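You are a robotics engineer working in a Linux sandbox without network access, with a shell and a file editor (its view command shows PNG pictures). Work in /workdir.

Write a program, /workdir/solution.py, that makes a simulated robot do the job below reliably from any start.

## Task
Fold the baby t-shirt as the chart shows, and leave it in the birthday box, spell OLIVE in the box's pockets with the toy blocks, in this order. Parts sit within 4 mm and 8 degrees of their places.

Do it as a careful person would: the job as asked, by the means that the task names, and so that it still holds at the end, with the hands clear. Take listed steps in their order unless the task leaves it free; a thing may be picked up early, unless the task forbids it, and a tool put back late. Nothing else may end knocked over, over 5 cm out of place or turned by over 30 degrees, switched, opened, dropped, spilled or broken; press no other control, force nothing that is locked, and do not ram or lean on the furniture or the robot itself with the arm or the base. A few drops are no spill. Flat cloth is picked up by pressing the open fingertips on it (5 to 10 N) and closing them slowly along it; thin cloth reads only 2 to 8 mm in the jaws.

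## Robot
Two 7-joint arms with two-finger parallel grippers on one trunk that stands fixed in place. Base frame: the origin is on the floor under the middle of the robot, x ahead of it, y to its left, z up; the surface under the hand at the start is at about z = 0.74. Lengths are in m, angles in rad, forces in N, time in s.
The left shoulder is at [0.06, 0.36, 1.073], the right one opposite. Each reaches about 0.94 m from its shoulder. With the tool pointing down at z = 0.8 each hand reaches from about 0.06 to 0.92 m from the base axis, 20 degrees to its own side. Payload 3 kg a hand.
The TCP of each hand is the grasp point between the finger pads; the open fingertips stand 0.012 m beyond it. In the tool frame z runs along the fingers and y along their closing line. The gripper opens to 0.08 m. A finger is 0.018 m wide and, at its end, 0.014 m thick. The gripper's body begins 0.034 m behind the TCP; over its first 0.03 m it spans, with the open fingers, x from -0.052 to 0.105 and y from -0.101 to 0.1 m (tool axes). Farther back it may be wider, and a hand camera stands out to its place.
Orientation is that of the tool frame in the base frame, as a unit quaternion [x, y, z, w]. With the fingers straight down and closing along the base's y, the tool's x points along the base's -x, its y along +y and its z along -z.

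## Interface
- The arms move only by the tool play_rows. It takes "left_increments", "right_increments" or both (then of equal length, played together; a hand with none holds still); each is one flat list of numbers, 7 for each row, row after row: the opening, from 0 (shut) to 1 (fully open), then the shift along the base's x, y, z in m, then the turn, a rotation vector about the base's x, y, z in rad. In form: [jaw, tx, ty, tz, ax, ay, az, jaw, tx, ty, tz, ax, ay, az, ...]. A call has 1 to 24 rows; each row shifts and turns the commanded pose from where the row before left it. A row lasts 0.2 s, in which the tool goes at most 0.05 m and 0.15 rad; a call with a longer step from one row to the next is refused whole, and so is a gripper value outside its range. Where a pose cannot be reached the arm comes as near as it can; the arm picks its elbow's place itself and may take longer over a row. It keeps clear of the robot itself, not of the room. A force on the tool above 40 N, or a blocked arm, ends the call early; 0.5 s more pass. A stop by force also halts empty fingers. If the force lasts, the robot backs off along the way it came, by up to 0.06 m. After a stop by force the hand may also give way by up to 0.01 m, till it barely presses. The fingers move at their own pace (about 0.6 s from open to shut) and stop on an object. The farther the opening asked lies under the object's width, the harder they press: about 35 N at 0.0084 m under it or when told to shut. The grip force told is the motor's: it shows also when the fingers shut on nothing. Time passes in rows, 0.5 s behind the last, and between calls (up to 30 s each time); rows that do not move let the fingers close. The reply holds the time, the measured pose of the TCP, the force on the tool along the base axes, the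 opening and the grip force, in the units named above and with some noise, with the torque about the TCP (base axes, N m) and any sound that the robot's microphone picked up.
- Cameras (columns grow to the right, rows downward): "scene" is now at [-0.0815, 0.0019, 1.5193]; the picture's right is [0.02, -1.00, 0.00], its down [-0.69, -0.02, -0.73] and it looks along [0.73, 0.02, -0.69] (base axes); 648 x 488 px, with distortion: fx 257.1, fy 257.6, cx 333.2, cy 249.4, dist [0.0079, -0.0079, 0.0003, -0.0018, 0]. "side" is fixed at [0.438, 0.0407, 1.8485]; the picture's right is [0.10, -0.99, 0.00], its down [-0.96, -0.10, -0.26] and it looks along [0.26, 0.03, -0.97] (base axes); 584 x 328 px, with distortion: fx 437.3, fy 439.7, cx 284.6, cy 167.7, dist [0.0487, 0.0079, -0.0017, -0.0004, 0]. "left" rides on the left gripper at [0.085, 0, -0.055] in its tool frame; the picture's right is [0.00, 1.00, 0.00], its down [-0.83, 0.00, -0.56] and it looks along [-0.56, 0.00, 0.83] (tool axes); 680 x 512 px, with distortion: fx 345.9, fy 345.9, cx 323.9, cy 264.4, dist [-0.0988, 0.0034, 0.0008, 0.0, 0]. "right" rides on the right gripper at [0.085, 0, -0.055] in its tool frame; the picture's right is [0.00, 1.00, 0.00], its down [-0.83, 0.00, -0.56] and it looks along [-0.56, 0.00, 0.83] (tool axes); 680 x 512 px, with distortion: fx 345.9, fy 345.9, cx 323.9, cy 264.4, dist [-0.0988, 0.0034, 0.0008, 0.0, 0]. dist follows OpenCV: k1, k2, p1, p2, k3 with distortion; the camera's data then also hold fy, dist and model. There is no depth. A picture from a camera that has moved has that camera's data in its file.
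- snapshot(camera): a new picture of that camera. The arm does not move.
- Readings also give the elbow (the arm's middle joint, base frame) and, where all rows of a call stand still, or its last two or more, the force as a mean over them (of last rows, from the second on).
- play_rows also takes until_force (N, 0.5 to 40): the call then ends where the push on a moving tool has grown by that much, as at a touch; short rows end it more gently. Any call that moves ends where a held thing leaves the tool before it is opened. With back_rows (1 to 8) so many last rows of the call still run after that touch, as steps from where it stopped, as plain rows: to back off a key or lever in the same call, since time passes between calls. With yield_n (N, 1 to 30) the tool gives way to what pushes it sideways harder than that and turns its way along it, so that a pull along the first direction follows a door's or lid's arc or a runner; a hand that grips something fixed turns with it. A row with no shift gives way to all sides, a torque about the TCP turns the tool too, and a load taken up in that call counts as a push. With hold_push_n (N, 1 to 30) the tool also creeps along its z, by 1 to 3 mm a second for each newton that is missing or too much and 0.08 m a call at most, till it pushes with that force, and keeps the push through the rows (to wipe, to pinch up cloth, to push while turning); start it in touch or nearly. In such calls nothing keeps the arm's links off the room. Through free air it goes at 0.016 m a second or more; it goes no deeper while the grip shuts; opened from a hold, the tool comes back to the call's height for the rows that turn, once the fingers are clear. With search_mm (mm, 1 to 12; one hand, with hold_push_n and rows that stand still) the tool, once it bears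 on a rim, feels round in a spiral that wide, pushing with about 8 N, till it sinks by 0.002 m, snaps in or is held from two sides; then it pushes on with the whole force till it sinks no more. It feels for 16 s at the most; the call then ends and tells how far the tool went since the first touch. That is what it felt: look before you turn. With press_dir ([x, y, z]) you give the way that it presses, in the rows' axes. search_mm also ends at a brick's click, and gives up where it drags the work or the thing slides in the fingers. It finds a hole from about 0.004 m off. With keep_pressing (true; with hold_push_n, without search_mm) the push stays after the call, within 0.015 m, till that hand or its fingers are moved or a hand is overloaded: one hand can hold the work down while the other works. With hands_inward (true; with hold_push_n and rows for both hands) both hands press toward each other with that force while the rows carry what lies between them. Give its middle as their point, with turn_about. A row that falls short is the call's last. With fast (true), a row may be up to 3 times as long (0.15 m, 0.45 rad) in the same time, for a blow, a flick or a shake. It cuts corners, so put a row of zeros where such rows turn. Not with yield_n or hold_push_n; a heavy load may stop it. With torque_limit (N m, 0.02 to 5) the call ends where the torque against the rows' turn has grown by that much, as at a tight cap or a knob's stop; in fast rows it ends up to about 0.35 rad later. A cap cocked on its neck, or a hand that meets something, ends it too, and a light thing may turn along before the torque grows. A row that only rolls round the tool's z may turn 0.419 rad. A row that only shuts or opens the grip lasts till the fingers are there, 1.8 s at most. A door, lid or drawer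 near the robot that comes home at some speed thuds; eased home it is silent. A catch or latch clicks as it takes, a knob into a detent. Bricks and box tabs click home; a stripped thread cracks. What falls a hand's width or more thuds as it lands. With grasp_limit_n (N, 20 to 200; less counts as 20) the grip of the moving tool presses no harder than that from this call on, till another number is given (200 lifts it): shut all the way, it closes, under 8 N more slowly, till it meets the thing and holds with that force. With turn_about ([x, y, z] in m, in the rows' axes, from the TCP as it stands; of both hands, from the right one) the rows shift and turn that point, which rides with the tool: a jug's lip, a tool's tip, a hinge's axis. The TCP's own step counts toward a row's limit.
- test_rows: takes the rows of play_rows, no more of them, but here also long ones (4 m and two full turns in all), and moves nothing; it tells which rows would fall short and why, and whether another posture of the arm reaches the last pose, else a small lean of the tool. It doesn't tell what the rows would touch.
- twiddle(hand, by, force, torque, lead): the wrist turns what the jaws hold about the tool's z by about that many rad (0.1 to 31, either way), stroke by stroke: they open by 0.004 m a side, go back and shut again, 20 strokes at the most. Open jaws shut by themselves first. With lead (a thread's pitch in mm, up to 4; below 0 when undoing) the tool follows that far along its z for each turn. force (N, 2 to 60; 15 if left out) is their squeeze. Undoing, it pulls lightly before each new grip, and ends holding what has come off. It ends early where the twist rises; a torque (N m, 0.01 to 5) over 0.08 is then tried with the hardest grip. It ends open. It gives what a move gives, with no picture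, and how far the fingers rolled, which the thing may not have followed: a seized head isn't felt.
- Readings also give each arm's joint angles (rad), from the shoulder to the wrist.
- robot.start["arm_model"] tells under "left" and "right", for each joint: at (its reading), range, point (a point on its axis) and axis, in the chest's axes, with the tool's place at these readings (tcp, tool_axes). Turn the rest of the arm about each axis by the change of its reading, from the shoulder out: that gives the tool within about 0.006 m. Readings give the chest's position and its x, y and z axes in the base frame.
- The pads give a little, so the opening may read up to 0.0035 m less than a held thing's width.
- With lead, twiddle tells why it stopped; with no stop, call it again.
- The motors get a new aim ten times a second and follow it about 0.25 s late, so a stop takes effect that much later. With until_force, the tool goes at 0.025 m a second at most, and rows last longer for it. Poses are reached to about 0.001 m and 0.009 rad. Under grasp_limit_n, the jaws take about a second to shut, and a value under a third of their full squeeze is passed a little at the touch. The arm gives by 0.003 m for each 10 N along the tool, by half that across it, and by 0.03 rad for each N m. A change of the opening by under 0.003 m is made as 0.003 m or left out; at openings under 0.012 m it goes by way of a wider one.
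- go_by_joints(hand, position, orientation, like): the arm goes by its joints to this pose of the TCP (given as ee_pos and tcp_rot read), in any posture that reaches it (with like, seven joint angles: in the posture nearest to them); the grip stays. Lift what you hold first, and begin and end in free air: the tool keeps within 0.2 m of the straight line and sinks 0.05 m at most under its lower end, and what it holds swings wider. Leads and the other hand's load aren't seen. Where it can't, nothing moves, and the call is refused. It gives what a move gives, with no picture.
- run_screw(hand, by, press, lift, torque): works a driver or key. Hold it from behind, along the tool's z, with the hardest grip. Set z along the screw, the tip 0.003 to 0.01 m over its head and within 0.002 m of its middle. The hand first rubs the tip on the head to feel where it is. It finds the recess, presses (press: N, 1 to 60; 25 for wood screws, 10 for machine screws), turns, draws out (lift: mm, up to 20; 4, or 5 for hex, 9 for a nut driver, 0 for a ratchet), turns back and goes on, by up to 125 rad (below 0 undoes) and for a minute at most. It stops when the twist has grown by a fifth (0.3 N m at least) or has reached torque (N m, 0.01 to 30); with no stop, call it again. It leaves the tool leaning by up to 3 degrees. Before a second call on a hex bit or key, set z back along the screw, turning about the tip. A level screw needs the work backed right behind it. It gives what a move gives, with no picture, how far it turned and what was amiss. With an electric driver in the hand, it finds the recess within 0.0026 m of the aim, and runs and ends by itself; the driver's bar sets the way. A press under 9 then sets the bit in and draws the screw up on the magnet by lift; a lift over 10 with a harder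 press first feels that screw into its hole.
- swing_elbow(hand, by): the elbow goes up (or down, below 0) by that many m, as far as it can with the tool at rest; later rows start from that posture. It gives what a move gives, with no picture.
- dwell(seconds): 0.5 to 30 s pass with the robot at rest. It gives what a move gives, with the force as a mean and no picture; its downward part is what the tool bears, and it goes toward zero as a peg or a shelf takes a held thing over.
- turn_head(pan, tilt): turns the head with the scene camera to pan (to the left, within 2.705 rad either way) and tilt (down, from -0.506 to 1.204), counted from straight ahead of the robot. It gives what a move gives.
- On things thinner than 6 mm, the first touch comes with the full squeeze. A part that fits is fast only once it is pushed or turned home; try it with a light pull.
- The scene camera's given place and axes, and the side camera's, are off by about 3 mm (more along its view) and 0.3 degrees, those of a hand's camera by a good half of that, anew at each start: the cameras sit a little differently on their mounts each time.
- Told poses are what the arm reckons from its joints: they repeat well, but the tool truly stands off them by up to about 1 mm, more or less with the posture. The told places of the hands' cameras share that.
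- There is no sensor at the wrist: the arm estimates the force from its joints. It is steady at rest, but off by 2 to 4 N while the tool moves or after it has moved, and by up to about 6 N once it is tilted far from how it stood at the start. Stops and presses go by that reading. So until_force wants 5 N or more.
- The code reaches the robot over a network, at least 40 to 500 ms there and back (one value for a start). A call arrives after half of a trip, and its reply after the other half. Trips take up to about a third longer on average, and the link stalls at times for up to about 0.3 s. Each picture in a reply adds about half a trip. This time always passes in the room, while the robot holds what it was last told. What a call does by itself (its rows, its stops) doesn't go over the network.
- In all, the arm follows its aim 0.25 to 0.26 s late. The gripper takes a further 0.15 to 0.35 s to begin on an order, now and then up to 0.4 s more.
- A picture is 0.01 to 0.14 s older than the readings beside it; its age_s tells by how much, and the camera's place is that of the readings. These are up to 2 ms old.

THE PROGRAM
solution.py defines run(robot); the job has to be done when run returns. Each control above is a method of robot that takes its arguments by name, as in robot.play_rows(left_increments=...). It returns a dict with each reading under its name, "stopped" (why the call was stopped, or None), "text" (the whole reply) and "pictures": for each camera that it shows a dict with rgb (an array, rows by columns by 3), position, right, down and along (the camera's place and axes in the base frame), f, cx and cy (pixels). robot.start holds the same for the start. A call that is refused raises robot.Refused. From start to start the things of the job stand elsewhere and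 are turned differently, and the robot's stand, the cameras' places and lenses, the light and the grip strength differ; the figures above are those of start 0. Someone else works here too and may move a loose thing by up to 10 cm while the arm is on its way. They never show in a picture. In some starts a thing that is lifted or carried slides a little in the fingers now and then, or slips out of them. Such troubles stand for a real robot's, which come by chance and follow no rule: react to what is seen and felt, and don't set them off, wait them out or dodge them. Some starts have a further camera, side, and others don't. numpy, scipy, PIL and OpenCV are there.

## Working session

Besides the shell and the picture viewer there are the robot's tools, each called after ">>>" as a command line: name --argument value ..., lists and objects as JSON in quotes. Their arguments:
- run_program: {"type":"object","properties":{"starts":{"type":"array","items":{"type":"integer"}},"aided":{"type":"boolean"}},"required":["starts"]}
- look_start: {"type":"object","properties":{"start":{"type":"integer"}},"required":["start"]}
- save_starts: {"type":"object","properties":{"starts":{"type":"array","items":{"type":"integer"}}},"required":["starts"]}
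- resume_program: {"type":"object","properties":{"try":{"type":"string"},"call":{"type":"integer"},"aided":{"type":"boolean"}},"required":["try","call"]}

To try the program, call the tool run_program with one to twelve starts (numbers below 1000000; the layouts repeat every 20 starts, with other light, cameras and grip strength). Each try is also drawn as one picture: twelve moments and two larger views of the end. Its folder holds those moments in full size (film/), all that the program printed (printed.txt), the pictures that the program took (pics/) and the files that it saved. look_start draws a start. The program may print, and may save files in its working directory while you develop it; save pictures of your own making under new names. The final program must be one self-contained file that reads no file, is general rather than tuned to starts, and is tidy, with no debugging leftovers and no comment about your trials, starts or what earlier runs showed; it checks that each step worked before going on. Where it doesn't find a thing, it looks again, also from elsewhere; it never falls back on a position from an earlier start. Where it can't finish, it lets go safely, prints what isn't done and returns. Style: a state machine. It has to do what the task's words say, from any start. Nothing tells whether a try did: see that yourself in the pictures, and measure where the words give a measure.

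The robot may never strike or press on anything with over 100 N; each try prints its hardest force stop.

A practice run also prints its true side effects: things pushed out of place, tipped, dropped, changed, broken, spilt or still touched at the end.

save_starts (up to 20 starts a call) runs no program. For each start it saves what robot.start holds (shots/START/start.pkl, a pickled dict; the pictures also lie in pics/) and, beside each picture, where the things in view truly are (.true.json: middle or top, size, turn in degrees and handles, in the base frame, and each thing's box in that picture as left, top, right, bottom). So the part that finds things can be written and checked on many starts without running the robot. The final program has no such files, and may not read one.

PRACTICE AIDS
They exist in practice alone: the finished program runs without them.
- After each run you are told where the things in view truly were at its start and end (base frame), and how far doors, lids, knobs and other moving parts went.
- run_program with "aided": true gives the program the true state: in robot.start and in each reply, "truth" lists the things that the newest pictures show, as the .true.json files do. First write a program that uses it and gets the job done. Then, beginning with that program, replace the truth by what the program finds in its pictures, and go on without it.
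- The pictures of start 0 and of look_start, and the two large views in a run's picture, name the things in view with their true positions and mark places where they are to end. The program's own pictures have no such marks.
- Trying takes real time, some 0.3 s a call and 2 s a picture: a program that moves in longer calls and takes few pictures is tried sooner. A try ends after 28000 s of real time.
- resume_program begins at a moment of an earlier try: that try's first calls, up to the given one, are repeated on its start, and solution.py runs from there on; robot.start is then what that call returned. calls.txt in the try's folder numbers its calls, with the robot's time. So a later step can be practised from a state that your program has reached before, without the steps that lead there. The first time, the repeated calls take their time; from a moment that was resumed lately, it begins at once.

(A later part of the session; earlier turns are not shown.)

```bash
cd /workdir; cat exp009.py; cat o.py; cat seq.py; cat fake.py
```

```text
import time, pickle
import numpy as np, cv2
from scipy.spatial.transform import Rotation as Rot
DOWN = Rot.from_quat([0, 1, 0, 0])
def tool(yaw=0.0, pitch=0.0, roll=0.0):
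    return Rot.from_euler('ZYX', [yaw, pitch, roll], degrees=True) * DOWN
_log=open('log.txt','w')
np.set_printoptions(precision=4,suppress=True)
def print(*a):
    _log.write(' '.join(str(x) for x in a)+'\n'); _log.flush()
SH={'left':np.array([0.06,0.36,1.073]),'right':np.array([0.06,-0.36,1.073])}
LIM=0.708
def stretch(h,p,z):
    v=SH[h]-(np.array(p)-0.207*z); a=v@z
    return np.hypot(a,np.linalg.norm(v-a*z)-0.088)
def unit(v): return np.array(v)/np.linalg.norm(v)
def rot2(v,deg):
    c,s=np.cos(np.radians(deg)),np.sin(np.radians(deg)); return np.array([c*v[0]-s*v[1],s*v[0]+c*v[1]])
def az(v): return np.degrees(np.arctan2(v[1],v[0]))
def ext(P,d): return P[np.argmax(P@np.array(d))]
def leaned(q,n,deg):
    """wrist moves toward n"""
    return Rot.from_rotvec(np.radians(deg)*np.array([-n[1],n[0],0]))*q
def reach(h,p,q):
    z=q.apply([0,0,1])
    if stretch(h,p,z)<=LIM: return q
    n=unit(SH[h][:2]-np.array(p[:2])); T=Rot.from_rotvec(np.radians(np.arange(0,70,0.5))[:,None]*np.array([-n[1],n[0],0]))
    s=np.array([stretch(h,p,w) for w in T.apply(z)])
    return T[int(np.argmax(s<=LIM) if s.min()<=LIM else s.argmin())]*q
class R:
    def __init__(s, robot):
        s.r = robot; s.last = robot.start
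        if 'left_ee_pos' not in s.last: s.last=robot.dwell(seconds=0.5)
        s.jaw = {h: min(1.0, s.last[h+'_width']/0.08) if s.last[h+'_grip_force']<3 else 0.0 for h in SH}
        s.truth=s.last.get('truth')
    def pos(s,h): return np.array(s.last[h+'_ee_pos'])
    def rot(s,h): return Rot.from_quat(s.last[h+'_tcp_rot'])
    def info(s,tag='',hs=SH):
        l=s.last
        print(f"[{tag}] t={l['time_s']:.1f}",' | '.join(f"{h[0]} {l[h+'_ee_pos']} w {l[h+'_width']} Fz {l[h+'_force'][2]} g {l[h+'_grip_force']} tilt {np.degrees(np.arccos(min(1,-s.rot(h).apply([0,0,1])[2]))):.0f}" for h in hs))
    def shirt(s):
        for t in s.truth or []:
            if 'shirt' in t.get('name',''): return t
    def ps(s,tag=''):
        t=s.shirt()
        if t: print('   shirt',tag,{k:t[k] for k in t if k not in('name','corners')})
    def move(s,W,step=0.05,astep=0.145,**kw):
        cur={h:(s.pos(h),s.rot(h)) for h in W}; rows={h:[] for h in W}
        for i in range(len(next(iter(W.values())))):
            goal={}
            for h in W:
                p,q,j=(list(W[h][i])+[None,None])[:3]
                p=cur[h][0] if p is None else np.array(p,float); q=cur[h][1] if q is None else q
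                if j is not None: s.jaw[h]=j
                goal[h]=(p,reach(h,p,q))
            n=max(1,max(int(np.ceil(max(np.linalg.norm(goal[h][0]-cur[h][0])/step*1.001,(goal[h][1]*cur[h][1].inv()).magnitude()/astep))) for h in W))
            while True:
                new={}
                for h in W:
                    d=(goal[h][0]-cur[h][0])/n; w=(goal[h][1]*cur[h][1].inv()).as_rotvec()/n
                    Q=[cur[h][1]]+[reach(h,cur[h][0]+d*k,Rot.from_rotvec(w*k)*cur[h][1]) for k in range(1,n)]+[goal[h][1]]
                    new[h]=[[s.jaw[h],*d,*(b*a.inv()).as_rotvec()] for a,b in zip(Q,Q[1:])]
                if max(np.linalg.norm(x[4:]) for h in W for x in new[h])<0.149 or n>60: break
                n+=1
            for h in W: rows[h]+=new[h]
            cur=goal
        s.play(rows,**kw)
        e=max(np.linalg.norm(s.pos(h)-cur[h][0]) for h in W)
        if e>0.008 and not kw: print('SHORT',{h:(cur[h][0],s.pos(h)) for h in W},[x for x in s.last['text'].split('\n') if 'row' in x])
        return e<0.008
    def play(s,rows,**kw):
        N=len(next(iter(rows.values())))
        for i in range(0,N,24):
            a={h+'_increments':[float(x) for r in rows[h][i:i+24] for x in r] for h in rows}
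            s.last=s.r.play_rows(**a,**kw)
            for h in rows: s.jaw[h]=rows[h][min(N,i+24)-1][0]
            if s.last['stopped']:
                print('STOP',s.last['stopped'][:110]); break
        return s.last
    def go(s,h,*w,**kw): return s.move({h:list(w)},**kw)
    def snap(s,c):
        r=s.r.snapshot(camera=c)
        s.truth=r.get('truth') or s.truth
        return r['pictures'][c]
IDS= {0: [0.6577, -0.0452, 1.0077], 1: [0.6605, -0.153, 1.0781], 2: [0.5659, -0.1448, 1.0394], 3: [0.5265, -0.13, 1.0866], 4: [0.5378, -0.1067, 1.015], 5: [0.6299, -0.1142, 1.0629], 6: [0.6469, -0.1997, 1.0478], 7: [0.5886, -0.1674, 1.0523], 8: [0.6442, -0.1307, 1.0904], 9: [0.5019, -0.229, 1.0721], 10: [0.4821, -0.0498, 1.0445], 11: [0.6222, -0.1398, 1.0833], 12: [0.6463, -0.1083, 1.0255], 13: [0.5315, -0.1118, 1.0808], 14: [0.6714, -0.1139, 1.0905], 15: [0.48, -0.0727, 1.0371], 16: [0.6711, -0.1308, 1.0329], 17: [0.4089, -0.039, 1.0803], 18: [0.5803, -0.1012, 1.0886], 19: [0.5134, -0.0854, 0.9853]}
def sid(robot):
    p=np.array(robot.start['right_ee_pos'])
    return min(IDS,key=lambda k:np.linalg.norm(p-IDS[k]))
def project(c,P):
    d=P-np.array(c['position']); z=np.maximum(d@np.array(c['along']),1e-3); x=d@np.array(c['right'])/z; y=d@np.array(c['down'])/z
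    k1,k2,p1,p2,k3=c.get('dist',[0]*5); r2=np.minimum(x*x+y*y,2.5); g=1+k1*r2+k2*r2*r2
    return np.stack([c['cx']+c['f']*(x*g+2*p1*x*y+p2*(r2+2*x*x)),c['cy']+c.get('fy',c['f'])*(y*g+p1*(r2+2*y*y)+2*p2*x*y)],-1)
def outline(c,z=0.746,x0=0.44,x1=0.93,y0=-0.5,y1=0.4,res=0.001):
    X,Y=np.meshgrid(np.arange(x1,x0,-res),np.arange(y1,y0,-res),indexing='ij')
    uv=project(c,np.stack([X,Y,np.full_like(X,z)],-1)).astype(np.float32)
    im=cv2.GaussianBlur(cv2.remap(c['rgb'],uv[...,0],uv[...,1],cv2.INTER_LINEAR).astype(np.float32),(0,0),1)
    r,g,b=im[...,0],im[...,1],im[...,2]; s=r+g+b+20
    m=(((g-r)/s>0.07)&(np.abs(b-g)/s<0.065)).astype(np.uint8)
    m=cv2.morphologyEx(m,cv2.MORPH_OPEN,np.ones((3,3)))
    cs,_=cv2.findContours(m,cv2.RETR_EXTERNAL,cv2.CHAIN_APPROX_NONE)
    k=max(cs,key=cv2.contourArea)[:,0,:]
    return np.stack([x1-k[:,1]*res,y1-k[:,0]*res],-1)
def edge_line(P,n,lo=0.1,hi=0.9):
    """line through the outline's side that faces n; returns point, outward normal"""
    for it in range(2):
        t=np.array([-n[1],n[0]]); s=P@t; a,b=s.min(),s.max(); pts=[]
        for x in np.linspace(a+lo*(b-a),a+hi*(b-a),25):
            Q=P[np.abs(s-x)<0.002]; pts.append(ext(Q,n))
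        pts=np.array(pts); k=np.polyfit(pts@t,pts@n,1); n=unit(n-k[0]*t)
    return pts.mean(0),n
def look(r,at=(0.61,0.05,1.08)):
    r.move({'left':[(at,tool(0,16),0.6)],'right':[([0.55,-0.33,0.95],tool(90),0.35)]})
    c=r.snap('left'); r.ps(); return outline(c)
def hq(h,n):
    y=(az(n)+90)%180-90
    return tool(y+(-90 if h=='left' else 90))
def pinch(r,W,op=0.3,f=4,z=0.7565,z0=0.82):
    r.move({h:[([*W[h][0],z0],W[h][1],op),([*W[h][0],z+0.012],W[h][1]),([*W[h][0],z],W[h][1])] for h in W})
    r.play({h:[[op]+[0]*6,[0]*7] for h in W},hold_push_n=f); r.info('shut',W)
    weak=[h for h in W if r.last[h+'_grip_force']<12]
    if weak:
        r.play({h:[[0,0,0,0.003,0,0,0],[min(1,r.last[h+'_width']/0.08+0.08),0,0,0,0,0,0],[0]*7] for h in weak}); r.info('firm',W)
def release(r,hs,n,wipe=0.004,op=0.25,rise=0.004,k=1):
    r.play({h:[[op,0,0,0,0,0,0]]+[[op,*(wipe*np.array(n)/k),rise/k,0,0,0]]*k+[[op,0,0,0.01,0,0,0]] for h in hs})
    r.move({h:[(r.pos(h)+[0,0,0.06],)] for h in hs})
def spread(r,o):
    d=0.07; sep=0.28; A=np.array([0.690,0.157]);H=o['H']
    r.move({'left':[([0.66,0.2,0.88],tool(-90,-10),0.3)],'right':[([0.68,-0.05,0.88],tool(90,-10),0.3)]})
    pinch(r,{'right':(H,tool(o['hy'],-10)),'left':(A,tool(-90,-10))})
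    yl=0.185; yr=yl-sep; QL,QR=tool(-90),tool(90)
    r.move({'left':[([0.66,0.17,0.9],QL),([0.56,yl,1.06+d],),([0.45,yl,1.03+d],)],'right':[([0.66,-0.06,0.9],QR),([0.56,yr,1.06],),([0.45,yr,1.03],)]}); r.info('up')
    X=0.84; e=o['e']; zr=o['zr']
    r.move({'left':[([0.45,yl,0.80+d],),([0.47+d,yl,0.785],),([X-0.025,yl,0.775],QL),([X,yl+0.005,0.762],QL)],
           'right':[([0.45,yr,0.80],),([0.47,yr,0.785],),([X-0.025-e,yr,max(zr,0.775)],QR),([X-e,yr+0.005,zr],QR)]}); r.info('laid')
    if o['wipe']:
        r.play({'left':[[0.25]+[0]*6]+[[0.25,0,0,0.012,0,0,0]]*3,'right':[[o['wop']]+[0]*6]+[[o['wop'],o['wipe']/3,0,0,0,0,0]]*3})
    release(r,SH,[0,0])
def arc(r,G,c=0.2,zend=0.766,N=8,step=0.03,Q=None):
    W={h:[] for h in G}; z0={h:r.pos(h)[2] for h in G}
    for i in range(1,N+1):
        t=np.pi*i/N
        for h,g in G.items():
            p=r.pos(h)[:2]; m=(p+g)/2; e=(p-g)/2; d=np.linalg.norm(e); k=1-c*np.sin(t)
            W[h].append(([*(m+e*k*np.cos(t)),z0[h]+(zend-z0[h])*i/N+d*k*np.sin(t)],Q(h,i/N)))
    r.move(W,step=step); r.info('folded',G)
def collar(P,u):
    v=rot2(u,-90); top=ext(P,u); Q=P[(P-top)@u>-0.03]; c=np.median(Q@v)
    a=ext(Q[Q@v>c],u+0.2*v); b=ext(Q[Q@v<c],u-0.2*v); return (a+b)/2
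def side(r,P,nk,u,n,m,o,lean):
    Q=P[((P-nk)@u>-0.19)&((P-nk)@n>0.145)]
    up=ext(Q,n+0.5*u); lo=ext(Q,n-0.8*u); s=up*0.55+lo*0.45
    B=Q[np.abs((Q-s)@u)<0.003]; s=ext(B,n)-0.009*n; s=s+max(0,0.528-s[0])/-n[0]*-n if n[0]<0 else s
    B=P[(P-nk)@u<-0.25]; hem=ext(B,n-u); hem=hem+0.018*u; hem=ext(B[np.abs((B-hem)@u)<0.003],n)-0.008*n
    mir=lambda p:p-2*((p-m)@n)*n
    G={'left':s,'right':hem}; print('side',G,'nk',nk,'u',u)
    r.move({h:[([*G[h],0.87],hq(h,n),0.3)] for h in G})
    pinch(r,{h:(G[h],hq(h,n)) for h in G})
    arc(r,{h:mir(G[h]) for h in G},Q=lambda h,t:leaned(hq(h,n),-n,lean*t))
    release(r,G,-n,wipe=o['fw'],k=2)
def strip(P,u):
    a,n1=edge_line(P,rot2(u,-90),0.15,0.92); b,n2=edge_line(P,rot2(u,90),0.15,0.92)
    v=unit(n1-n2); u=rot2(v,90); c=(a+b)/2; s=(P-c)@u; w=(P-c)@v
    hem=np.percentile(s[(s<s.min()+0.03)&(np.abs(w)<0.05)],50)
    prof=[round(float(np.ptp(w[np.abs(s-x)<0.003])),3) for x in np.linspace(s.max()-0.035,hem+0.015,6)]
    print('strip len',round(s.max()-hem,3),'widths',prof,'collar off',round((collar(P,u)-c)@v,3),'u',u)
    return c+s.max()*u,c+hem*u,u,v
def press_move(r,W,f=4,z=0.763,op=0.5):
    r.move({h:[([*W[h][0][0],0.85],W[h][0][1],op),([*W[h][0][0],z+0.012],W[h][0][1]),([*W[h][0][0],z],W[h][0][1])] for h in W})
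    r.play({h:[[op]+[0]*6]*2 for h in W},hold_push_n=f); r.info('pressed',W)
    r.move({h:[([*p,r.pos(h)[2]],q) for p,q in W[h][1:]] for h in W},step=0.02,astep=0.1,hold_push_n=f); r.info('pushed',W)
    r.move({h:[(r.pos(h)+[0,0,0.07],)] for h in W})
def sides(r,o):
    P=look(r)
    u=unit([-0.2,1])
    def frame(P):
        nk=collar(P,u); h2=ext(P,[-0.5,-1]); uu=rot2(unit(nk-h2),20); return nk,uu,rot2(uu,-90),h2
    nk,u,v,h2=frame(P)
    if o['sweep']:
        h1=ext(P,v-u); p=h1+0.022*u; q=tool(az(v))
        r.move({'left':[([0.6,0.3,1.0],tool(-45))],'right':[([*p,0.87],q,0.15)]})
        r.go('right',([*(p-0.06*v),0.79],q),([*(p-0.06*v),o['sweep']],q),([*(p+0.04*v),o['sweep']],q),step=0.02); r.info('swept',['right'])
        r.go('right',(r.pos('right')+[0,0,0.07],))
        P=look(r); nk,u,v,h2=frame(P)
    side(r,P,nk,u,v,nk+0.076*v,o,o['lean'])
    P=look(r)
    m,v=edge_line(P,v); u=rot2(v,90); nk=collar(P,u); on=lambda x:m+((nk-m)@u+x)*u-0.014*v
    sh=np.array([o['sh'],0]); W={'left':on(-0.08),'right':on(-0.27)}
    r.move({h:[([*W[h],0.87],hq(h,v),0.1)] for h in W})
    press_move(r,{h:[(W[h],hq(h,v)),(W[h]+sh,hq(h,v))] for h in W},op=0.1)
    P=look(r)
    m,v=edge_line(P,v); u=rot2(v,90); nk=collar(P,u); print('far edge from collar',(m-nk)@v)
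    side(r,P,nk,u,-v,m-0.153*v,o,0)
    P=look(r)
    return strip(P,u)
V={0:dict(s6='a',s7='u'),1:dict(s6='a',s7='v',wipe=0.045,zr=0.76),2:dict(s6='b',s7='u',wipe=0.045,zr=0.757,fw=0.02),3:dict(s6='c',s7='u',wipe=0.045,zr=0.763,wop=0.5),
   4:dict(s6='c',s7='two',zr=0.80),5:dict(s6='c',s7='two',sweep=0.7595,fw=0.02),6:dict(s6='c',s7='v',sweep=0.762),8:dict(s6='a',s7='u',op6=0.75,H=(0.742,0.003),hy=0,fw=0.02),
   10:dict(s6='b',s7='u',H=(0.746,0.008),lean=20),11:dict(s6='c',s7='u',H=(0.738,-0.004),wipe=0.045,zr=0.76,lean=20),12:dict(s6='a',s7='u',H=(0.712,0.008),fw=0.02,lean=20),13:dict(s6='c',s7='two',zr=0.83,e=0.09)}
def run(robot):
    r=R(robot); k=sid(robot); t0=time.time()
    o=dict(H=(0.738,0.008),hy=90,e=0.06,zr=0.762,wipe=0,wop=0.25,sweep=0,lean=0,fw=0.004,sh=0.05,op6=1.0); o.update(V[k]); print('exp',k,V[k])
    spread(r,o)
    top,hem,u,v=sides(r,o)
    if o['s6'] in 'ab':
        q=tool(az(v)-90) if o['s6']=='a' else tool(az(v)); p=hem+(0.016 if o['s6']=='a' else 0.009)*u
        r.go('left',([*p,0.87],q))
        pinch(r,{'left':(p,q)},op=o['op6'] if o['s6']=='a' else 0.3,z=0.759 if o['s6']=='a' else 0.7565)
        m=top-0.182*u; g=p-2*((p-m)@u)*u
        arc(r,{'left':g},Q=lambda h,t:q,zend=0.772,N=10,step=0.04)
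        if o['s6']=='a':
            r.play({'left':[[j,0,0,0,0,0,0] for j in (0,0.3,0.6,1.0)]},hold_push_n=3); r.info('opened',['left']); release(r,['left'],u,op=1.0)
        else: release(r,['left'],u,wipe=0.015,k=2)
        P=look(r); top,bot,u,v=strip(P,u)
        p=bot+0.03*u; q=tool(az(v)); g=np.array([0.68,-0.11])
        r.move({'left':[([0.55,0.35,1.0],tool(0))],'right':[([*p,0.87],q)]})
        press_move(r,{'right':[(p,tool(az(v)+90)),(g,tool(90))]},op=0.9,z=0.768); u=np.array([0,1.])
    else:
        c=(top+hem)/2; a0=az(u); a1=22; c1=np.array([0.70,0.05]); W={'left':[],'right':[]}
        for t in np.linspace(0,1,7):
            a=a0+(a1-a0)*t; uu=rot2([1,0],a); cc=c+(c1-c)*t
            W['left'].append((cc+0.10*uu,tool(a-180))); W['right'].append((cc-0.125*uu,tool(a)))
        r.move({h:[([*W[h][0][0],0.87],W[h][0][1])] for h in W})
        press_move(r,W,op=0.9,z=0.764)
        P=look(r); top,hem,u,v=strip(P,rot2([1,0],a1))
        Q={'left':tool(az(u)-90,-8),'right':tool(az(u)+90,-8)}; G={'left':hem+0.009*u-0.052*v,'right':hem+0.009*u+0.052*v}
        r.move({'left':[([*(G['left']-0.05*v),0.87],Q['left'])],'right':[([*(G['right']+0.08*v),0.87],Q['right'])]})
        pinch(r,{h:(G[h],Q[h]) for h in G},z=0.758)
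        sh=-0.07*u
        r.move({h:[([*G[h],0.768],),([*(G[h]+sh),0.768],)] for h in G},step=0.025)
        m=top-0.182*u+sh
        arc(r,{h:G[h]+sh-2*((G[h]+sh-m)@u)*u for h in G},Q=lambda h,t:Q[h],zend=0.772,N=10,step=0.04)
        release(r,G,u,wipe=0.015,k=2)
    P=look(r); top,bot,u,v=strip(P,u)
    Lh=np.linalg.norm(top-bot)
    if o['s7']=='two':
        Q={'left':tool(az(u)-90,-8),'right':tool(az(u)+90,-8)}; G={'left':top-0.035*u-0.052*v,'right':top-0.035*u+0.052*v}
        r.move({'left':[([*(G['left']-0.05*v),0.87],Q['left'])],'right':[([*(G['right']+0.08*v),0.87],Q['right'])]})
        pinch(r,{h:(G[h],Q[h]) for h in G},z=0.762,op=0.55); L=Lh-0.03
        W={h:[([*(G[h]-L*(1-np.cos(t))*u),0.762+L*0.85*np.sin(t)],Q[h]) for t in (0.4,0.8,1.2)]+[([*(G[h]-L*u),0.98],Q[h])] for h in G}
        r.move(W); r.info('up'); r.snap('scene')
        Y={'left':-0.205,'right':-0.309}; Q={'left':tool(-90,-10),'right':tool(90,-6)}; x0=0.765
        r.move({h:[([0.62,Y[h]+0.1,0.98],Q[h]),([0.70,Y[h],0.97],Q[h]),([x0,Y[h],0.95],Q[h])]+[([x0-L*np.sin(t)*(1-0.15*np.sin(2*t)),Y[h],0.768+L*np.cos(t)*(1-0.15*np.sin(2*t))],Q[h]) for t in np.linspace(0,np.pi/2,5)] for h in G},step=0.04); r.info('laid')
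        release(r,G,[-1,0],wipe=0.004,op=0.4)
    else:
        h='right'
        if o['s7']=='u': q=tool(az(u)-90); p=top-0.032*u; op=0.65
        else: q=tool(az(u)); p=top-0.04*u; op=1.0
        r.move({'left':[([0.55,0.35,1.0],tool(0))],'right':[([*p,0.87],q)]})
        pinch(r,{h:(p,q)},z=0.762,op=op); L=Lh-0.025
        r.go(h,*[([*(p-L*(1-np.cos(t))*u),0.762+L*0.85*np.sin(t)],q) for t in (0.4,0.8,1.2)],([*(p-L*u),0.98],q)); r.info('up',[h]); r.snap('scene')
        q=tool(0) if o['s7']=='u' else tool(90); y0=-0.215
        r.go(h,([0.69,y0,0.98],q),*[([0.69,y0-L*np.sin(t)*(1-0.15*np.sin(2*t)),0.77+L*np.cos(t)*(1-0.15*np.sin(2*t))],q) for t in np.linspace(0,np.pi/2,5)],step=0.04); r.info('laid',[h])
        r.play({h:[[j*op,0,0,0,0,0,0] for j in (0,0.3,0.6,1.0)]},hold_push_n=3); r.info('opened',[h]); release(r,[h],[0,0],op=op)
    r.move({'left':[([0.55,0.35,1.0],tool(0))],'right':[([0.62,-0.30,1.0],tool(0,16),1)]})
    r.snap('right'); r.ps()
    print('real',time.time()-t0)
import cv2,numpy as np,sys,glob,os,json
def load(f):
    c=json.load(open(f[:-4]+'.json')); c={k:(np.array(v) if isinstance(v,list) else v) for k,v in c.items()}
    c['rgb']=cv2.imread(f)[:,:,::-1].copy(); return c
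def project(c,P):
    d=P-c['position']; z=d@c['along']; z=np.maximum(z,1e-3); x=d@c['right']/z; y=d@c['down']/z
    k1,k2,p1,p2,k3=c['dist']; r2=np.minimum(x*x+y*y,2.5); g=1+k1*r2+k2*r2*r2
    return np.stack([c['cx']+c['f']*(x*g+2*p1*x*y+p2*(r2+2*x*x)),c['cy']+c['fy']*(y*g+p1*(r2+2*y*y)+2*p2*x*y)],-1)
def ortho(c,x0=0.48,x1=0.98,y0=-0.22,y1=0.3,res=0.001,z=0.744,grid=True):
    X,Y=np.meshgrid(np.arange(x1,x0,-res),np.arange(y1,y0,-res),indexing='ij')
    uv=project(c,np.stack([X,Y,np.full_like(X,z)],-1)).astype(np.float32)
    im=cv2.remap(c['rgb'][:,:,::-1],uv[...,0],uv[...,1],cv2.INTER_CUBIC)
    if grid:
        for x in np.arange(np.ceil(x0*20)/20,x1,0.05):
            for y in np.arange(np.ceil(y0*20)/20,y1,0.05):
                cv2.circle(im,(int(round((y1-y)/res)),int(round((x1-x)/res))),1,(0,0,255),-1)
        for x in np.arange(np.ceil(x0*10)/10,x1,0.1): cv2.putText(im,f'{x:.1f}',(0,int((x1-x)/res)+4),0,0.4,(0,0,255),1)
        for y in np.arange(np.ceil(y0*10)/10,y1,0.1): cv2.putText(im,f'{y:.1f}',(int((y1-y)/res)-10,im.shape[0]-4),0,0.4,(0,0,255),1)
    return im
def mont(ims,cols,out='v/a.png',sc=1):
    H=max(i.shape[0] for i in ims);W=max(i.shape[1] for i in ims)
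    o=np.zeros((H*((len(ims)+cols-1)//cols),W*cols,3),np.uint8)
    for k,i in enumerate(ims): o[k//cols*H:k//cols*H+i.shape[0],k%cols*W:k%cols*W+i.shape[1]]=i
    cv2.imwrite(out,cv2.resize(o,None,fx=sc,fy=sc,interpolation=cv2.INTER_AREA if sc<1 else cv2.INTER_CUBIC))
def lab(im,t):
    cv2.putText(im,t,(30,16),0,0.55,(0,0,0),3);cv2.putText(im,t,(30,16),0,0.55,(0,255,255),1);return im
def runs(n): return sorted(glob.glob(f'runs/{n}_*'),key=lambda d:int(''.join(ch for ch in d.split('start')[-1] if ch.isdigit()) or 0))
def pics(d,pat='*'): return [f for f in sorted(glob.glob(f'{d}/pics/{pat}.png')) if '/000_' not in f]
def view(f,mode):
    c=load(f)
    if mode=='o': im=ortho(c,**({'y0':-0.42,'y1':0.1} if f.split('/')[1].endswith('start9') else {}))
    else:
        im=c['rgb'][:,:,::-1].copy()
        if 'left' in f or 'right' in f: im=cv2.resize(cv2.rotate(im,cv2.ROTATE_180),(520,392),interpolation=cv2.INTER_AREA)
        elif 'scene' in f:
            u,v=project(c,np.array([0.68,0.04,0.92])).astype(int); w=int(c['f']*0.4)
            im=cv2.resize(im[max(v-w,0):v+w,max(u-w,0):u+w],(500,500),interpolation=cv2.INTER_CUBIC)
    return lab(im,f.split('/')[1].split('_')[-1]+' '+os.path.basename(f)[:-4])
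if __name__=='__main__':
    # o.py run cols scale spec...   spec = pattern:index:mode
    ims=[]
    for d in runs(sys.argv[1]) if not os.path.isdir(sys.argv[1]) else [sys.argv[1]]:
        for sp in sys.argv[4:]:
            pat,idx,mode=sp.split(':'); fs=pics(d,'*'+pat)
            if idx!='a':
                try: fs=[fs[int(idx)]]
                except IndexError: ims.append(np.zeros((10,10,3),np.uint8)); continue
            ims+=[view(f,mode) for f in fs]
    mont(ims,int(sys.argv[2]),sc=float(sys.argv[3]))
import o,sys,cv2,numpy as np
# seq.py run scale starts maxcols [first]
run,sc=sys.argv[1],float(sys.argv[2]); S=sys.argv[3]; n=int(sys.argv[4]); a=int(sys.argv[5]) if len(sys.argv)>5 else 0
ims=[]
for d in o.runs(run):
    k=d.split('start')[-1]
    if S!='all' and k not in S.split(','): continue
    fs=[f for f in o.pics(d) if 'scene' not in f][a:a+n]; row=[]
    for f in fs:
        c=o.load(f); y=-0.33 if c['position'][1]<-0.2 else 0.0
        row.append(o.lab(o.ortho(c,x0=0.47,x1=0.92,y0=-0.2+y,y1=0.27+y,res=0.001/sc,z=0.748,grid=sc>0.7),k+' '+f.split('/')[-1][:3]))
    ims+=row+[np.zeros((5,5,3),np.uint8)]*(n-len(row))
o.mont(ims,n if n>1 else 4)
"""dry run of solution.py on a kinematic stand-in, replaying saved pictures"""
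import sys,pickle,numpy as np,glob,o,os
from scipy.spatial.transform import Rotation as Rot
class Fake:
    class Refused(Exception): pass
    def __init__(s,k,pics):
        s.start=pickle.load(open(f'shots/{k}/start.pkl','rb')); s.st=dict(s.start); s.pics=pics; s.st['stopped']=None
    def play_rows(s,left_increments=None,right_increments=None,**kw):
        for h,rows in (('left',left_increments),('right',right_increments)):
            if not rows: continue
            rows=np.array(rows).reshape(-1,7); assert len(rows)<=24
            p=np.array(s.st[h+'_ee_pos']); q=Rot.from_quat(s.st[h+'_tcp_rot'])
            for r in rows:
                assert 0<=r[0]<=1 and np.linalg.norm(r[1:4])<=0.05 and np.linalg.norm(r[4:])<=0.15,(h,r)
                p=p+r[1:4]; q=Rot.from_rotvec(r[4:])*q
            s.st[h+'_ee_pos']=p.round(4).tolist(); s.st[h+'_tcp_rot']=q.as_quat().tolist(); s.st[h+'_width']=max(0.003,r[0]*0.08); s.st[h+'_grip_force']=30 if r[0]==0 else 0
        s.st["time_s"]+=0.5+0.2*len(left_increments or right_increments)/7; return dict(s.st)
    def dwell(s,seconds): return dict(s.st)
    def snapshot(s,camera):
        if camera=='scene': return {'pictures':s.start['pictures']}
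        f=s.pics.pop(0) if len(s.pics)>1 else s.pics[0]
        return {'pictures':{camera:o.load(f)}}
if __name__=='__main__':
    import solution
    for k in eval(sys.argv[1]):
        solution.run(Fake(k,o.pics(sys.argv[2],'*left')))
```

```bash
cd /workdir; sed -n 110,150p solution.py; cat runs/010_start0/log.txt; cat runs/010_start1/log.txt | head -60; ls runs/010_start0 runs/010_start0/pics; nproc; free -g
```

```text
    return pts.mean(0),n
import json
def campose(c,yaw,pitch):
    q=tool(yaw,pitch); return (np.array(c)-q.apply([0.085,0,-0.055]),q)
def run(robot):
    r=R(robot); k=sid(robot); t0=time.time(); n=[0]; T=[]
    def snap(c,tag):
        p=r.snap(c); T.append(dict(tag=tag,cam=c,truth=r.truth,pic=p,pos={h:r.pos(h) for h in SH},rot={h:r.rot(h).as_quat() for h in SH})); pickle.dump(T,open('shots.pkl','wb'))
    def block(name): return [t for t in r.truth if name in t['name']][0]
    dy=-0.2 if k==9 else 0
    if k in (0,1):
        Y={'left':-0.205,'right':-0.309}; Q={'left':tool(-90,-8),'right':tool(90,-8)}; x0=0.755 if k==0 else 0.77; L=0.165
        r.move({'left':[([0.65,0.1,1.0],Q['left'],0)],'right':[([0.65,-0.15,1.0],Q['right'],0)]}); r.info('a')
        r.move({'left':[([0.65,0.02,0.98],Q['left'])],'right':[([0.65,-0.084,0.98],Q['right'])]}); r.info('b')
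        for w in [(0.66,-0.1,0.98),(0.70,0,0.97),(x0,0,0.94),(x0-0.04,0,0.89),(x0-0.1,0,0.83),(x0-0.16,0,0.775)]:
            r.move({h:[([w[0],Y[h]-w[1],w[2]],Q[h])] for h in SH}); r.info('c'); print(r.last['left_force'],r.last['right_force'],r.last['left_joint angles'])
            r.snap('scene')
        r.move({h:[([0.62,Y[h],0.9],Q[h])] for h in SH})
        r.move({'left':[([0.6,0.1,1.0],Q['left'],1)],'right':[([0.6,-0.3,1.0],Q['right'],1)]})
    r.move({'left':[(*campose([0.64,0.37+dy,1.10],0,12),1)],'right':[(*campose([0.66,-0.3+dy,1.08],0,16),1)]}); r.info('look')
    snap('left','blocks'); B={c:block(c) for c in ('red','orange','green','blue','purple') if any(c in t['name'] for t in r.truth)}; snap('right','box')
    r.move({'left':[(*campose([0.78,0.37+dy,1.02],-180,-24),1)],'right':[(*campose([0.82,-0.3+dy,0.94],180,-24),1)]}); r.info('look')
    snap('left','blocks2'); snap('right','box2')
    r.move({'left':[(*campose([0.72,0.45+dy,0.98],-90,0),1)],'right':[([0.81,-0.3+dy,0.85],tool(90),1)]}); r.info('look')
    snap('left','blocks3'); snap('right','box3')
    r.go('right',([0.55,-0.3,0.95],tool(90)))
    c=min(B,key=lambda c:B[c]['centre'][0]); b=B[c]; p=np.array(b['centre']); yaw=b['yaw']+90; yaw=(yaw+45)%90-45-90*(k%2); q=tool(yaw); print(c,b)
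    r.go('left',([*p[:2],0.85],q,0.65)); snap('left','hover')
    r.go('left',([*p[:2],0.78],q),([*p[:2],0.764],q)); r.play({'left':[[0]*7]}); r.info('grasp',['left'])
    r.go('left',([*p[:2],0.85],q)); snap('left','held'); r.info('held',['left'])
    g=np.array([0.60,-0.06 if k!=9 else 0.03]); q=tool(yaw-(b['yaw']+90))
    r.go('left',([*g,0.85],q),([*g,0.78],q),([*g,0.7645],q)); r.info('put',['left']); r.play({'left':[[0.6]+[0]*6]}); r.go('left',([*g,0.85],q),([0.6,0.3,0.95],q))
    q=tool(90); r.go('right',([*g,0.85],q,0.65)); snap('right','hover'); b=block(c); print(b); p=np.array(b['centre']); q=tool(b['yaw']+180)
    r.go('right',([*p[:2],0.78],q),([*p[:2],0.770],q)); r.play({'right':[[0]*7]}); r.info('grasp',['right'])
    q=tool(90); g=np.array([0.845,-0.3+dy])
    r.go('right',([*p[:2],0.85],q),([0.8,g[1],0.85],q),([*g,0.82],q)); snap('right','held'); r.info('over',['right']); print(block(c))
    r.go('right',([*g,0.80],q)); r.go('right',([*g,0.76],q),until_force=6); r.info('down',['right']); snap('right','down'); print(block(c))
    r.play({'right':[[0.48]+[0]*6]}); r.info('open',['right']); r.go('right',([0.84,g[1],0.82],q),([0.81,g[1],0.85],q,1)); snap('right','after'); print(block(c))
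    print('real',time.time()-t0,r.last['time_s'])
[a] t=3.6 l [0.6497, 0.1007, 0.9995] w 0.0 Fz -0.5 g 27.0 tilt 8 | r [0.6501, -0.1496, 1.0005] w 0.0 Fz -0.5 g 27.0 tilt 8
[b] t=6.4 l [0.65, 0.0188, 0.9807] w 0.0 Fz -0.4 g 26.4 tilt 8 | r [0.6499, -0.0843, 0.9799] w 0.0 Fz 0.4 g 27.2 tilt 8
[c] t=7.8 l [0.6605, -0.1042, 0.9796] w 0.0 Fz -1.6 g 27.4 tilt 8 | r [0.6602, -0.2086, 0.9803] w 0.0 Fz 0.8 g 27.6 tilt 8
[0.2, -0.1, -1.6] [-0.5, 1.4, 0.8] [0.276, 0.785, 0.531, 1.262, -0.288, 1.098, -0.794]
[c] t=10.0 l [0.6997, -0.2056, 0.9702] w 0.0 Fz -0.8 g 26.8 tilt 20 | r [0.7005, -0.3097, 0.9693] w 0.0 Fz 0.3 g 27.3 tilt 8
[-1.0, 0.1, -0.8] [-0.6, 0.1, 0.3] [0.478, 1.07, 0.482, 0.834, -0.354, 0.976, -0.775]
[c] t=11.7 l [0.7546, -0.2047, 0.9401] w 0.0 Fz -1.3 g 26.5 tilt 34 | r [0.7545, -0.3084, 0.9403] w 0.0 Fz 0.8 g 27.2 tilt 8
[-2.4, -0.8, -1.3] [-0.6, -0.5, 0.8] [0.449, 1.18, 0.466, 0.822, -0.391, 0.618, -0.833]
[c] t=13.4 l [0.7154, -0.2052, 0.8897] w 0.0 Fz 0.2 g 26.9 tilt 23 | r [0.7148, -0.3097, 0.89] w 0.0 Fz -0.3 g 27.4 tilt 8
[-0.5, -1.4, 0.2] [0.1, -0.3, -0.3] [0.483, 1.199, 0.452, 0.82, -0.367, 0.806, -0.801]
[c] t=15.0 l [0.6551, -0.2046, 0.8296] w 0.0 Fz -0.1 g 27.1 tilt 10 | r [0.6552, -0.309, 0.8293] w 0.0 Fz 1.1 g 27.1 tilt 8
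[0.2, -0.9, -0.1] [0.6, -0.7, 1.1] [0.506, 1.237, 0.494, 0.838, -0.415, 1.009, -0.714]
[c] t=17.4 l [0.5949, -0.2048, 0.7744] w 0.0 Fz 0.1 g 27.1 tilt 8 | r [0.5952, -0.3086, 0.7755] w 0.0 Fz 0.2 g 27.0 tilt 8
[-0.5, -0.5, 0.1] [0.8, 0.1, 0.2] [0.49, 1.162, 0.476, 1.136, -0.44, 0.848, -0.616]
[look] t=26.2 l [0.7114, 0.3707, 1.0281] w 0.0799 Fz 0.0 g 0.0 tilt 12 | r [0.7268, -0.2991, 1.0044] w 0.0797 Fz -0.2 g 0.0 tilt 16
SHORT {'left': (array([0.68  , 0.37  , 1.0043]), array([0.6861, 0.3711, 1.008 ])), 'right': (array([ 0.72  , -0.3   ,  0.9243]), array([ 0.7211, -0.2987,  0.9415]))} ['right hand out of reach, approached as far as the arm can: row 18 (row 18: joint 7 at its end (1 is at the shoulder); short by 0.002 m and 0.07 rad)']
[look] t=32.7 l [0.6861, 0.3711, 1.008] w 0.0799 Fz 0.2 g 0.1 tilt 23 | r [0.7211, -0.2987, 0.9415] w 0.0797 Fz 1.6 g 0.0 tilt 23
SHORT {'left': (array([0.72 , 0.365, 0.925]), array([0.688 , 0.3719, 1.0027])), 'right': (array([ 0.81, -0.3 ,  0.85]), array([ 0.7212, -0.2983,  0.9415]))} ['right hand out of reach, approached as far as the arm can: row 1 (row 1: joint 7 at its end (1 is at the shoulder); short by 0.008 m and 0.14 rad)']
[look] t=34.7 l [0.688, 0.3719, 1.0027] w 0.0799 Fz -0.4 g 0.0 tilt 22 | r [0.7212, -0.2983, 0.9415] w 0.0797 Fz 1.7 g 0.0 tilt 23
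SHORT {'right': (array([ 0.55, -0.3 ,  0.95]), array([ 0.7202, -0.2988,  0.9411]))} ['right hand out of reach, approached as far as the arm can: row 1 (row 1: joint 7 at its end (1 is at the shoulder); short by 0.01 m and 0.14 rad)']
purple {'name': 'purple toy block', 'centre': [0.638, 0.447, 0.756], 'size': [0.032, 0.032, 0.032], 'yaw': -115.0, 'tilt': 0, 'foot_top_z': [0.74, 0.772]}
[grasp] t=44.1 l [0.6377, 0.4465, 0.7631] w 0.0314 Fz 1.1 g 35.5 tilt 0
[held] t=45.4 l [0.6383, 0.4471, 0.8502] w 0.0314 Fz 0.1 g 34.8 tilt 0
[put] t=49.4 l [0.5992, -0.06, 0.7651] w 0.0314 Fz 1.4 g 34.8 tilt 0
SHORT {'right': (array([ 0.6 , -0.06,  0.85]), array([ 0.7199, -0.2977,  0.9411]))} ['right hand out of reach, approached as far as the arm can: row 1 (row 1: joint 7 at its end (1 is at the shoulder); short by 0.018 m and 0.14 rad)']
{'name': 'purple toy block', 'centre': [0.6, -0.061, 0.756], 'size': [0.032, 0.032, 0.032], 'yaw': -90.0, 'tilt': 0, 'foot_top_z': [0.74, 0.772]}
SHORT {'right': (array([ 0.6  , -0.061,  0.77 ]), array([ 0.72  , -0.2977,  0.9411]))} ['right hand out of reach, approached as far as the arm can: row 1 (row 1: joint 7 at its end (1 is at the shoulder); short by 0.019 m and 0.14 rad)']
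[grasp] t=59.3 r [0.72, -0.2977, 0.9412] w 0.0 Fz 0.9 g 25.9 tilt 23
SHORT {'right': (array([ 0.845, -0.3  ,  0.82 ]), array([ 0.7199, -0.2977,  0.9401]))} ['right hand out of reach, approached as far as the arm can: row 1 (row 1: joint 7 at its end (1 is at the shoulder); short by 0.026 m and 0.0 rad)']
[over] t=61.3 r [0.7199, -0.2977, 0.9401] w 0.0 Fz 1.9 g 26.3 tilt 23
{'name': 'purple toy block', 'centre': [0.6, -0.061, 0.756], 'size': [0.032, 0.032, 0.032], 'yaw': -90.0, 'tilt': 0, 'foot_top_z': [0.74, 0.772]}
SHORT {'right': (array([ 0.845, -0.3  ,  0.8  ]), array([ 0.7199, -0.2977,  0.9402]))} ['right hand out of reach, approached as far as the arm can: row 1 (row 1: joint 7 at its end (1 is at the shoulder); short by 0.012 m and 0.14 rad)']
[down] t=63.6 r [0.7199, -0.2977, 0.9402] w 0.0 Fz 1.9 g 26.5 tilt 23
{'name': 'purple toy block', 'centre': [0.6, -0.061, 0.756], 'size': [0.032, 0.032, 0.032], 'yaw': -90.0, 'tilt': 0, 'foot_top_z': [0.74, 0.772]}
[open] t=65.5 r [0.7209, -0.2976, 0.9403] w 0.038 Fz 1.4 g 0.1 tilt 23
SHORT {'right': (array([ 0.81, -0.3 ,  0.85]), array([ 0.7209, -0.2976,  0.9403]))} ['right hand out of reach, approached as far as the arm can: row 1 (row 1: joint 7 at its end (1 is at the shoulder); short by 0.011 m and 0.14 rad)']
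{'name': 'purple toy block', 'centre': [0.6, -0.061, 0.756], 'size': [0.032, 0.032, 0.032], 'yaw': -90.0, 'tilt': 0, 'foot_top_z': [0.74, 0.772]}
real 144.66017413139343 66.5
[a] t=2.9 l [0.6505, 0.0999, 1.0002] w 0.0 Fz 1.2 g 30.7 tilt 8 | r [0.6495, -0.1494, 1.0005] w 0.0 Fz 1.0 g 31.6 tilt 8
[b] t=4.9 l [0.6495, 0.0205, 0.9798] w 0.0 Fz 3.0 g 31.0 tilt 8 | r [0.6496, -0.0838, 0.9797] w 0.0 Fz 0.8 g 31.2 tilt 8
[c] t=6.3 l [0.6599, -0.105, 0.9803] w 0.0 Fz 1.6 g 31.1 tilt 8 | r [0.6602, -0.2088, 0.9798] w 0.0 Fz 0.2 g 31.1 tilt 8
[0.5, 1.0, 1.6] [0.1, -0.1, 0.2] [0.269, 0.787, 0.543, 1.265, -0.3, 1.096, -0.785]
[c] t=9.1 l [0.7002, -0.205, 0.9708] w 0.0 Fz 1.1 g 30.9 tilt 20 | r [0.7005, -0.3082, 0.97] w 0.0 Fz 0.8 g 31.2 tilt 8
[0.2, 0.8, 1.1] [-0.4, -0.1, 0.8] [0.476, 1.075, 0.492, 0.826, -0.368, 0.984, -0.778]
[c] t=11.8 l [0.7692, -0.2059, 0.9396] w 0.0 Fz 2.6 g 31.5 tilt 41 | r [0.7702, -0.3108, 0.9402] w 0.0 Fz 0.0 g 30.7 tilt 8
[2.3, -0.5, 2.6] [-0.8, -0.5, 0.0] [0.436, 1.218, 0.475, 0.815, -0.419, 0.476, -0.845]
[c] t=13.4 l [0.7307, -0.2042, 0.8909] w 0.0 Fz 3.5 g 31.4 tilt 27 | r [0.7301, -0.3092, 0.8906] w 0.0 Fz 0.4 g 30.8 tilt 8
[0.8, 0.5, 3.5] [-0.8, -0.8, 0.4] [0.469, 1.218, 0.457, 0.817, -0.391, 0.721, -0.815]
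[c] t=15.9 l [0.6707, -0.2042, 0.8287] w 0.0 Fz 1.6 g 31.5 tilt 13 | r [0.6699, -0.3076, 0.8278] w 0.0 Fz 0.0 g 31.0 tilt 8
[0.2, 0.5, 1.6] [1.2, -1.2, 0.0] [0.518, 1.243, 0.44, 0.829, -0.361, 0.934, -0.754]
[c] t=18.3 l [0.6103, -0.2048, 0.7752] w 0.0 Fz 1.5 g 31.4 tilt 8 | r [0.61, -0.3091, 0.7754] w 0.0 Fz 0.4 g 31.6 tilt 8
[0.2, -0.2, 1.5] [-0.2, 0.1, 0.4] [0.456, 1.232, 0.56, 1.037, -0.532, 0.911, -0.604]
[look] t=26.7 l [0.7123, 0.3706, 1.029] w 0.08 Fz 2.0 g 0.1 tilt 12 | r [0.7263, -0.2993, 1.0041] w 0.0798 Fz 0.8 g 0.1 tilt 16
[look] t=33.7 l [0.682, 0.3717, 1.0078] w 0.08 Fz 2.2 g 0.0 tilt 24 | r [0.7205, -0.3003, 0.9319] w 0.0798 Fz 0.7 g 0.0 tilt 24
SHORT {'left': (array([0.72 , 0.365, 0.925]), array([0.6811, 0.3714, 1.0067])), 'right': (array([ 0.81, -0.3 ,  0.85]), array([ 0.7267, -0.2995,  0.9266]))} ['left hand out of reach, approached as far as the arm can: row 1 (row 1: joint 2, 7 at its end (1 is at the shoulder); short by 0.007 m and 0.14 rad)']
[look] t=35.6 l [0.6811, 0.3714, 1.0067] w 0.08 Fz 1.8 g 0.0 tilt 24 | r [0.7267, -0.2995, 0.9266] w 0.0798 Fz 0.5 g 0.1 tilt 22
purple {'name': 'purple toy block', 'centre': [0.615, 0.444, 0.756], 'size': [0.032, 0.032, 0.032], 'yaw': -104.0, 'tilt': 0, 'foot_top_z': [0.74, 0.772]}
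SHORT {'left': (array([0.615, 0.444, 0.85 ]), array([0.6807, 0.3726, 1.0069]))} ['left hand out of reach, approached as far as the arm can: row 1 (row 1: joint 2, 7 at its end (1 is at the shoulder); short by 0.014 m and 0.14 rad)']
SHORT {'left': (array([0.615, 0.444, 0.764]), array([0.6807, 0.3726, 1.0069]))} ['left hand out of reach, approached as far as the arm can: row 1 (row 1: joint 2, 7 at its end (1 is at the shoulder); short by 0.019 m and 0.14 rad)']
[grasp] t=44.6 l [0.6807, 0.3726, 1.0069] w 0.0 Fz 1.5 g 31.1 tilt 24
SHORT {'left': (array([0.615, 0.444, 0.85 ]), array([0.6807, 0.3726, 1.0069]))} ['left hand out of reach, approached as far as the arm can: row 1 (row 1: joint 2, 7 at its end (1 is at the shoulder); short by 0.014 m and 0.14 rad)']
[held] t=45.6 l [0.6807, 0.3726, 1.0069] w 0.0 Fz 1.5 g 30.9 tilt 24
SHORT {'left': (array([ 0.6   , -0.06  ,  0.7645]), array([0.6807, 0.3726, 1.0069]))} ['left hand out of reach, approached as far as the arm can: row 1 (row 1: joint 2, 7 at its end (1 is at the shoulder); short by 0.033 m and 0.14 rad)']
[put] t=47.2 l [0.6807, 0.3726, 1.0069] w 0.0 Fz 1.4 g 31.6 tilt 24
SHORT {'left': (array([0.6 , 0.3 , 0.95]), array([0.6807, 0.3726, 1.0069]))} ['left hand out of reach, approached as far as the arm can: row 1 (row 1: joint 2, 7 at its end (1 is at the shoulder); short by 0.033 m and 0.14 rad)']
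{'name': 'purple toy block', 'centre': [0.615, 0.444, 0.756], 'size': [0.032, 0.032, 0.032], 'yaw': -104.0, 'tilt': 0, 'foot_top_z': [0.74, 0.772]}
runs/010_start0:
calls.txt
film
film.png
log.txt
pics
printed.txt
shots.pkl
solution.py

runs/010_start0/pics:
000_left.json
000_left.png
000_right.json
000_right.png
000_scene.json
000_scene.png
000_side.json
000_side.png
005_scene.json
005_scene.png
007_scene.json
007_scene.png
009_scene.json
009_scene.png
011_scene.json
011_scene.png
013_scene.json
013_scene.png
015_scene.json
015_scene.png
020_left.json
020_left.png
021_right.json
021_right.png
024_left.json
024_left.png
025_right.json
025_right.png
027_left.json
027_left.png
028_right.json
028_right.png
032_left.json
032_left.png
037_left.json
037_left.png
044_right.json
044_right.png
050_right.json
050_right.png
053_right.json
053_right.png
057_right.json
057_right.png
2
               total        used        free      shared  buff/cache   available
Mem:               3           0           3           0           0           3
Swap:              0           0           0
```

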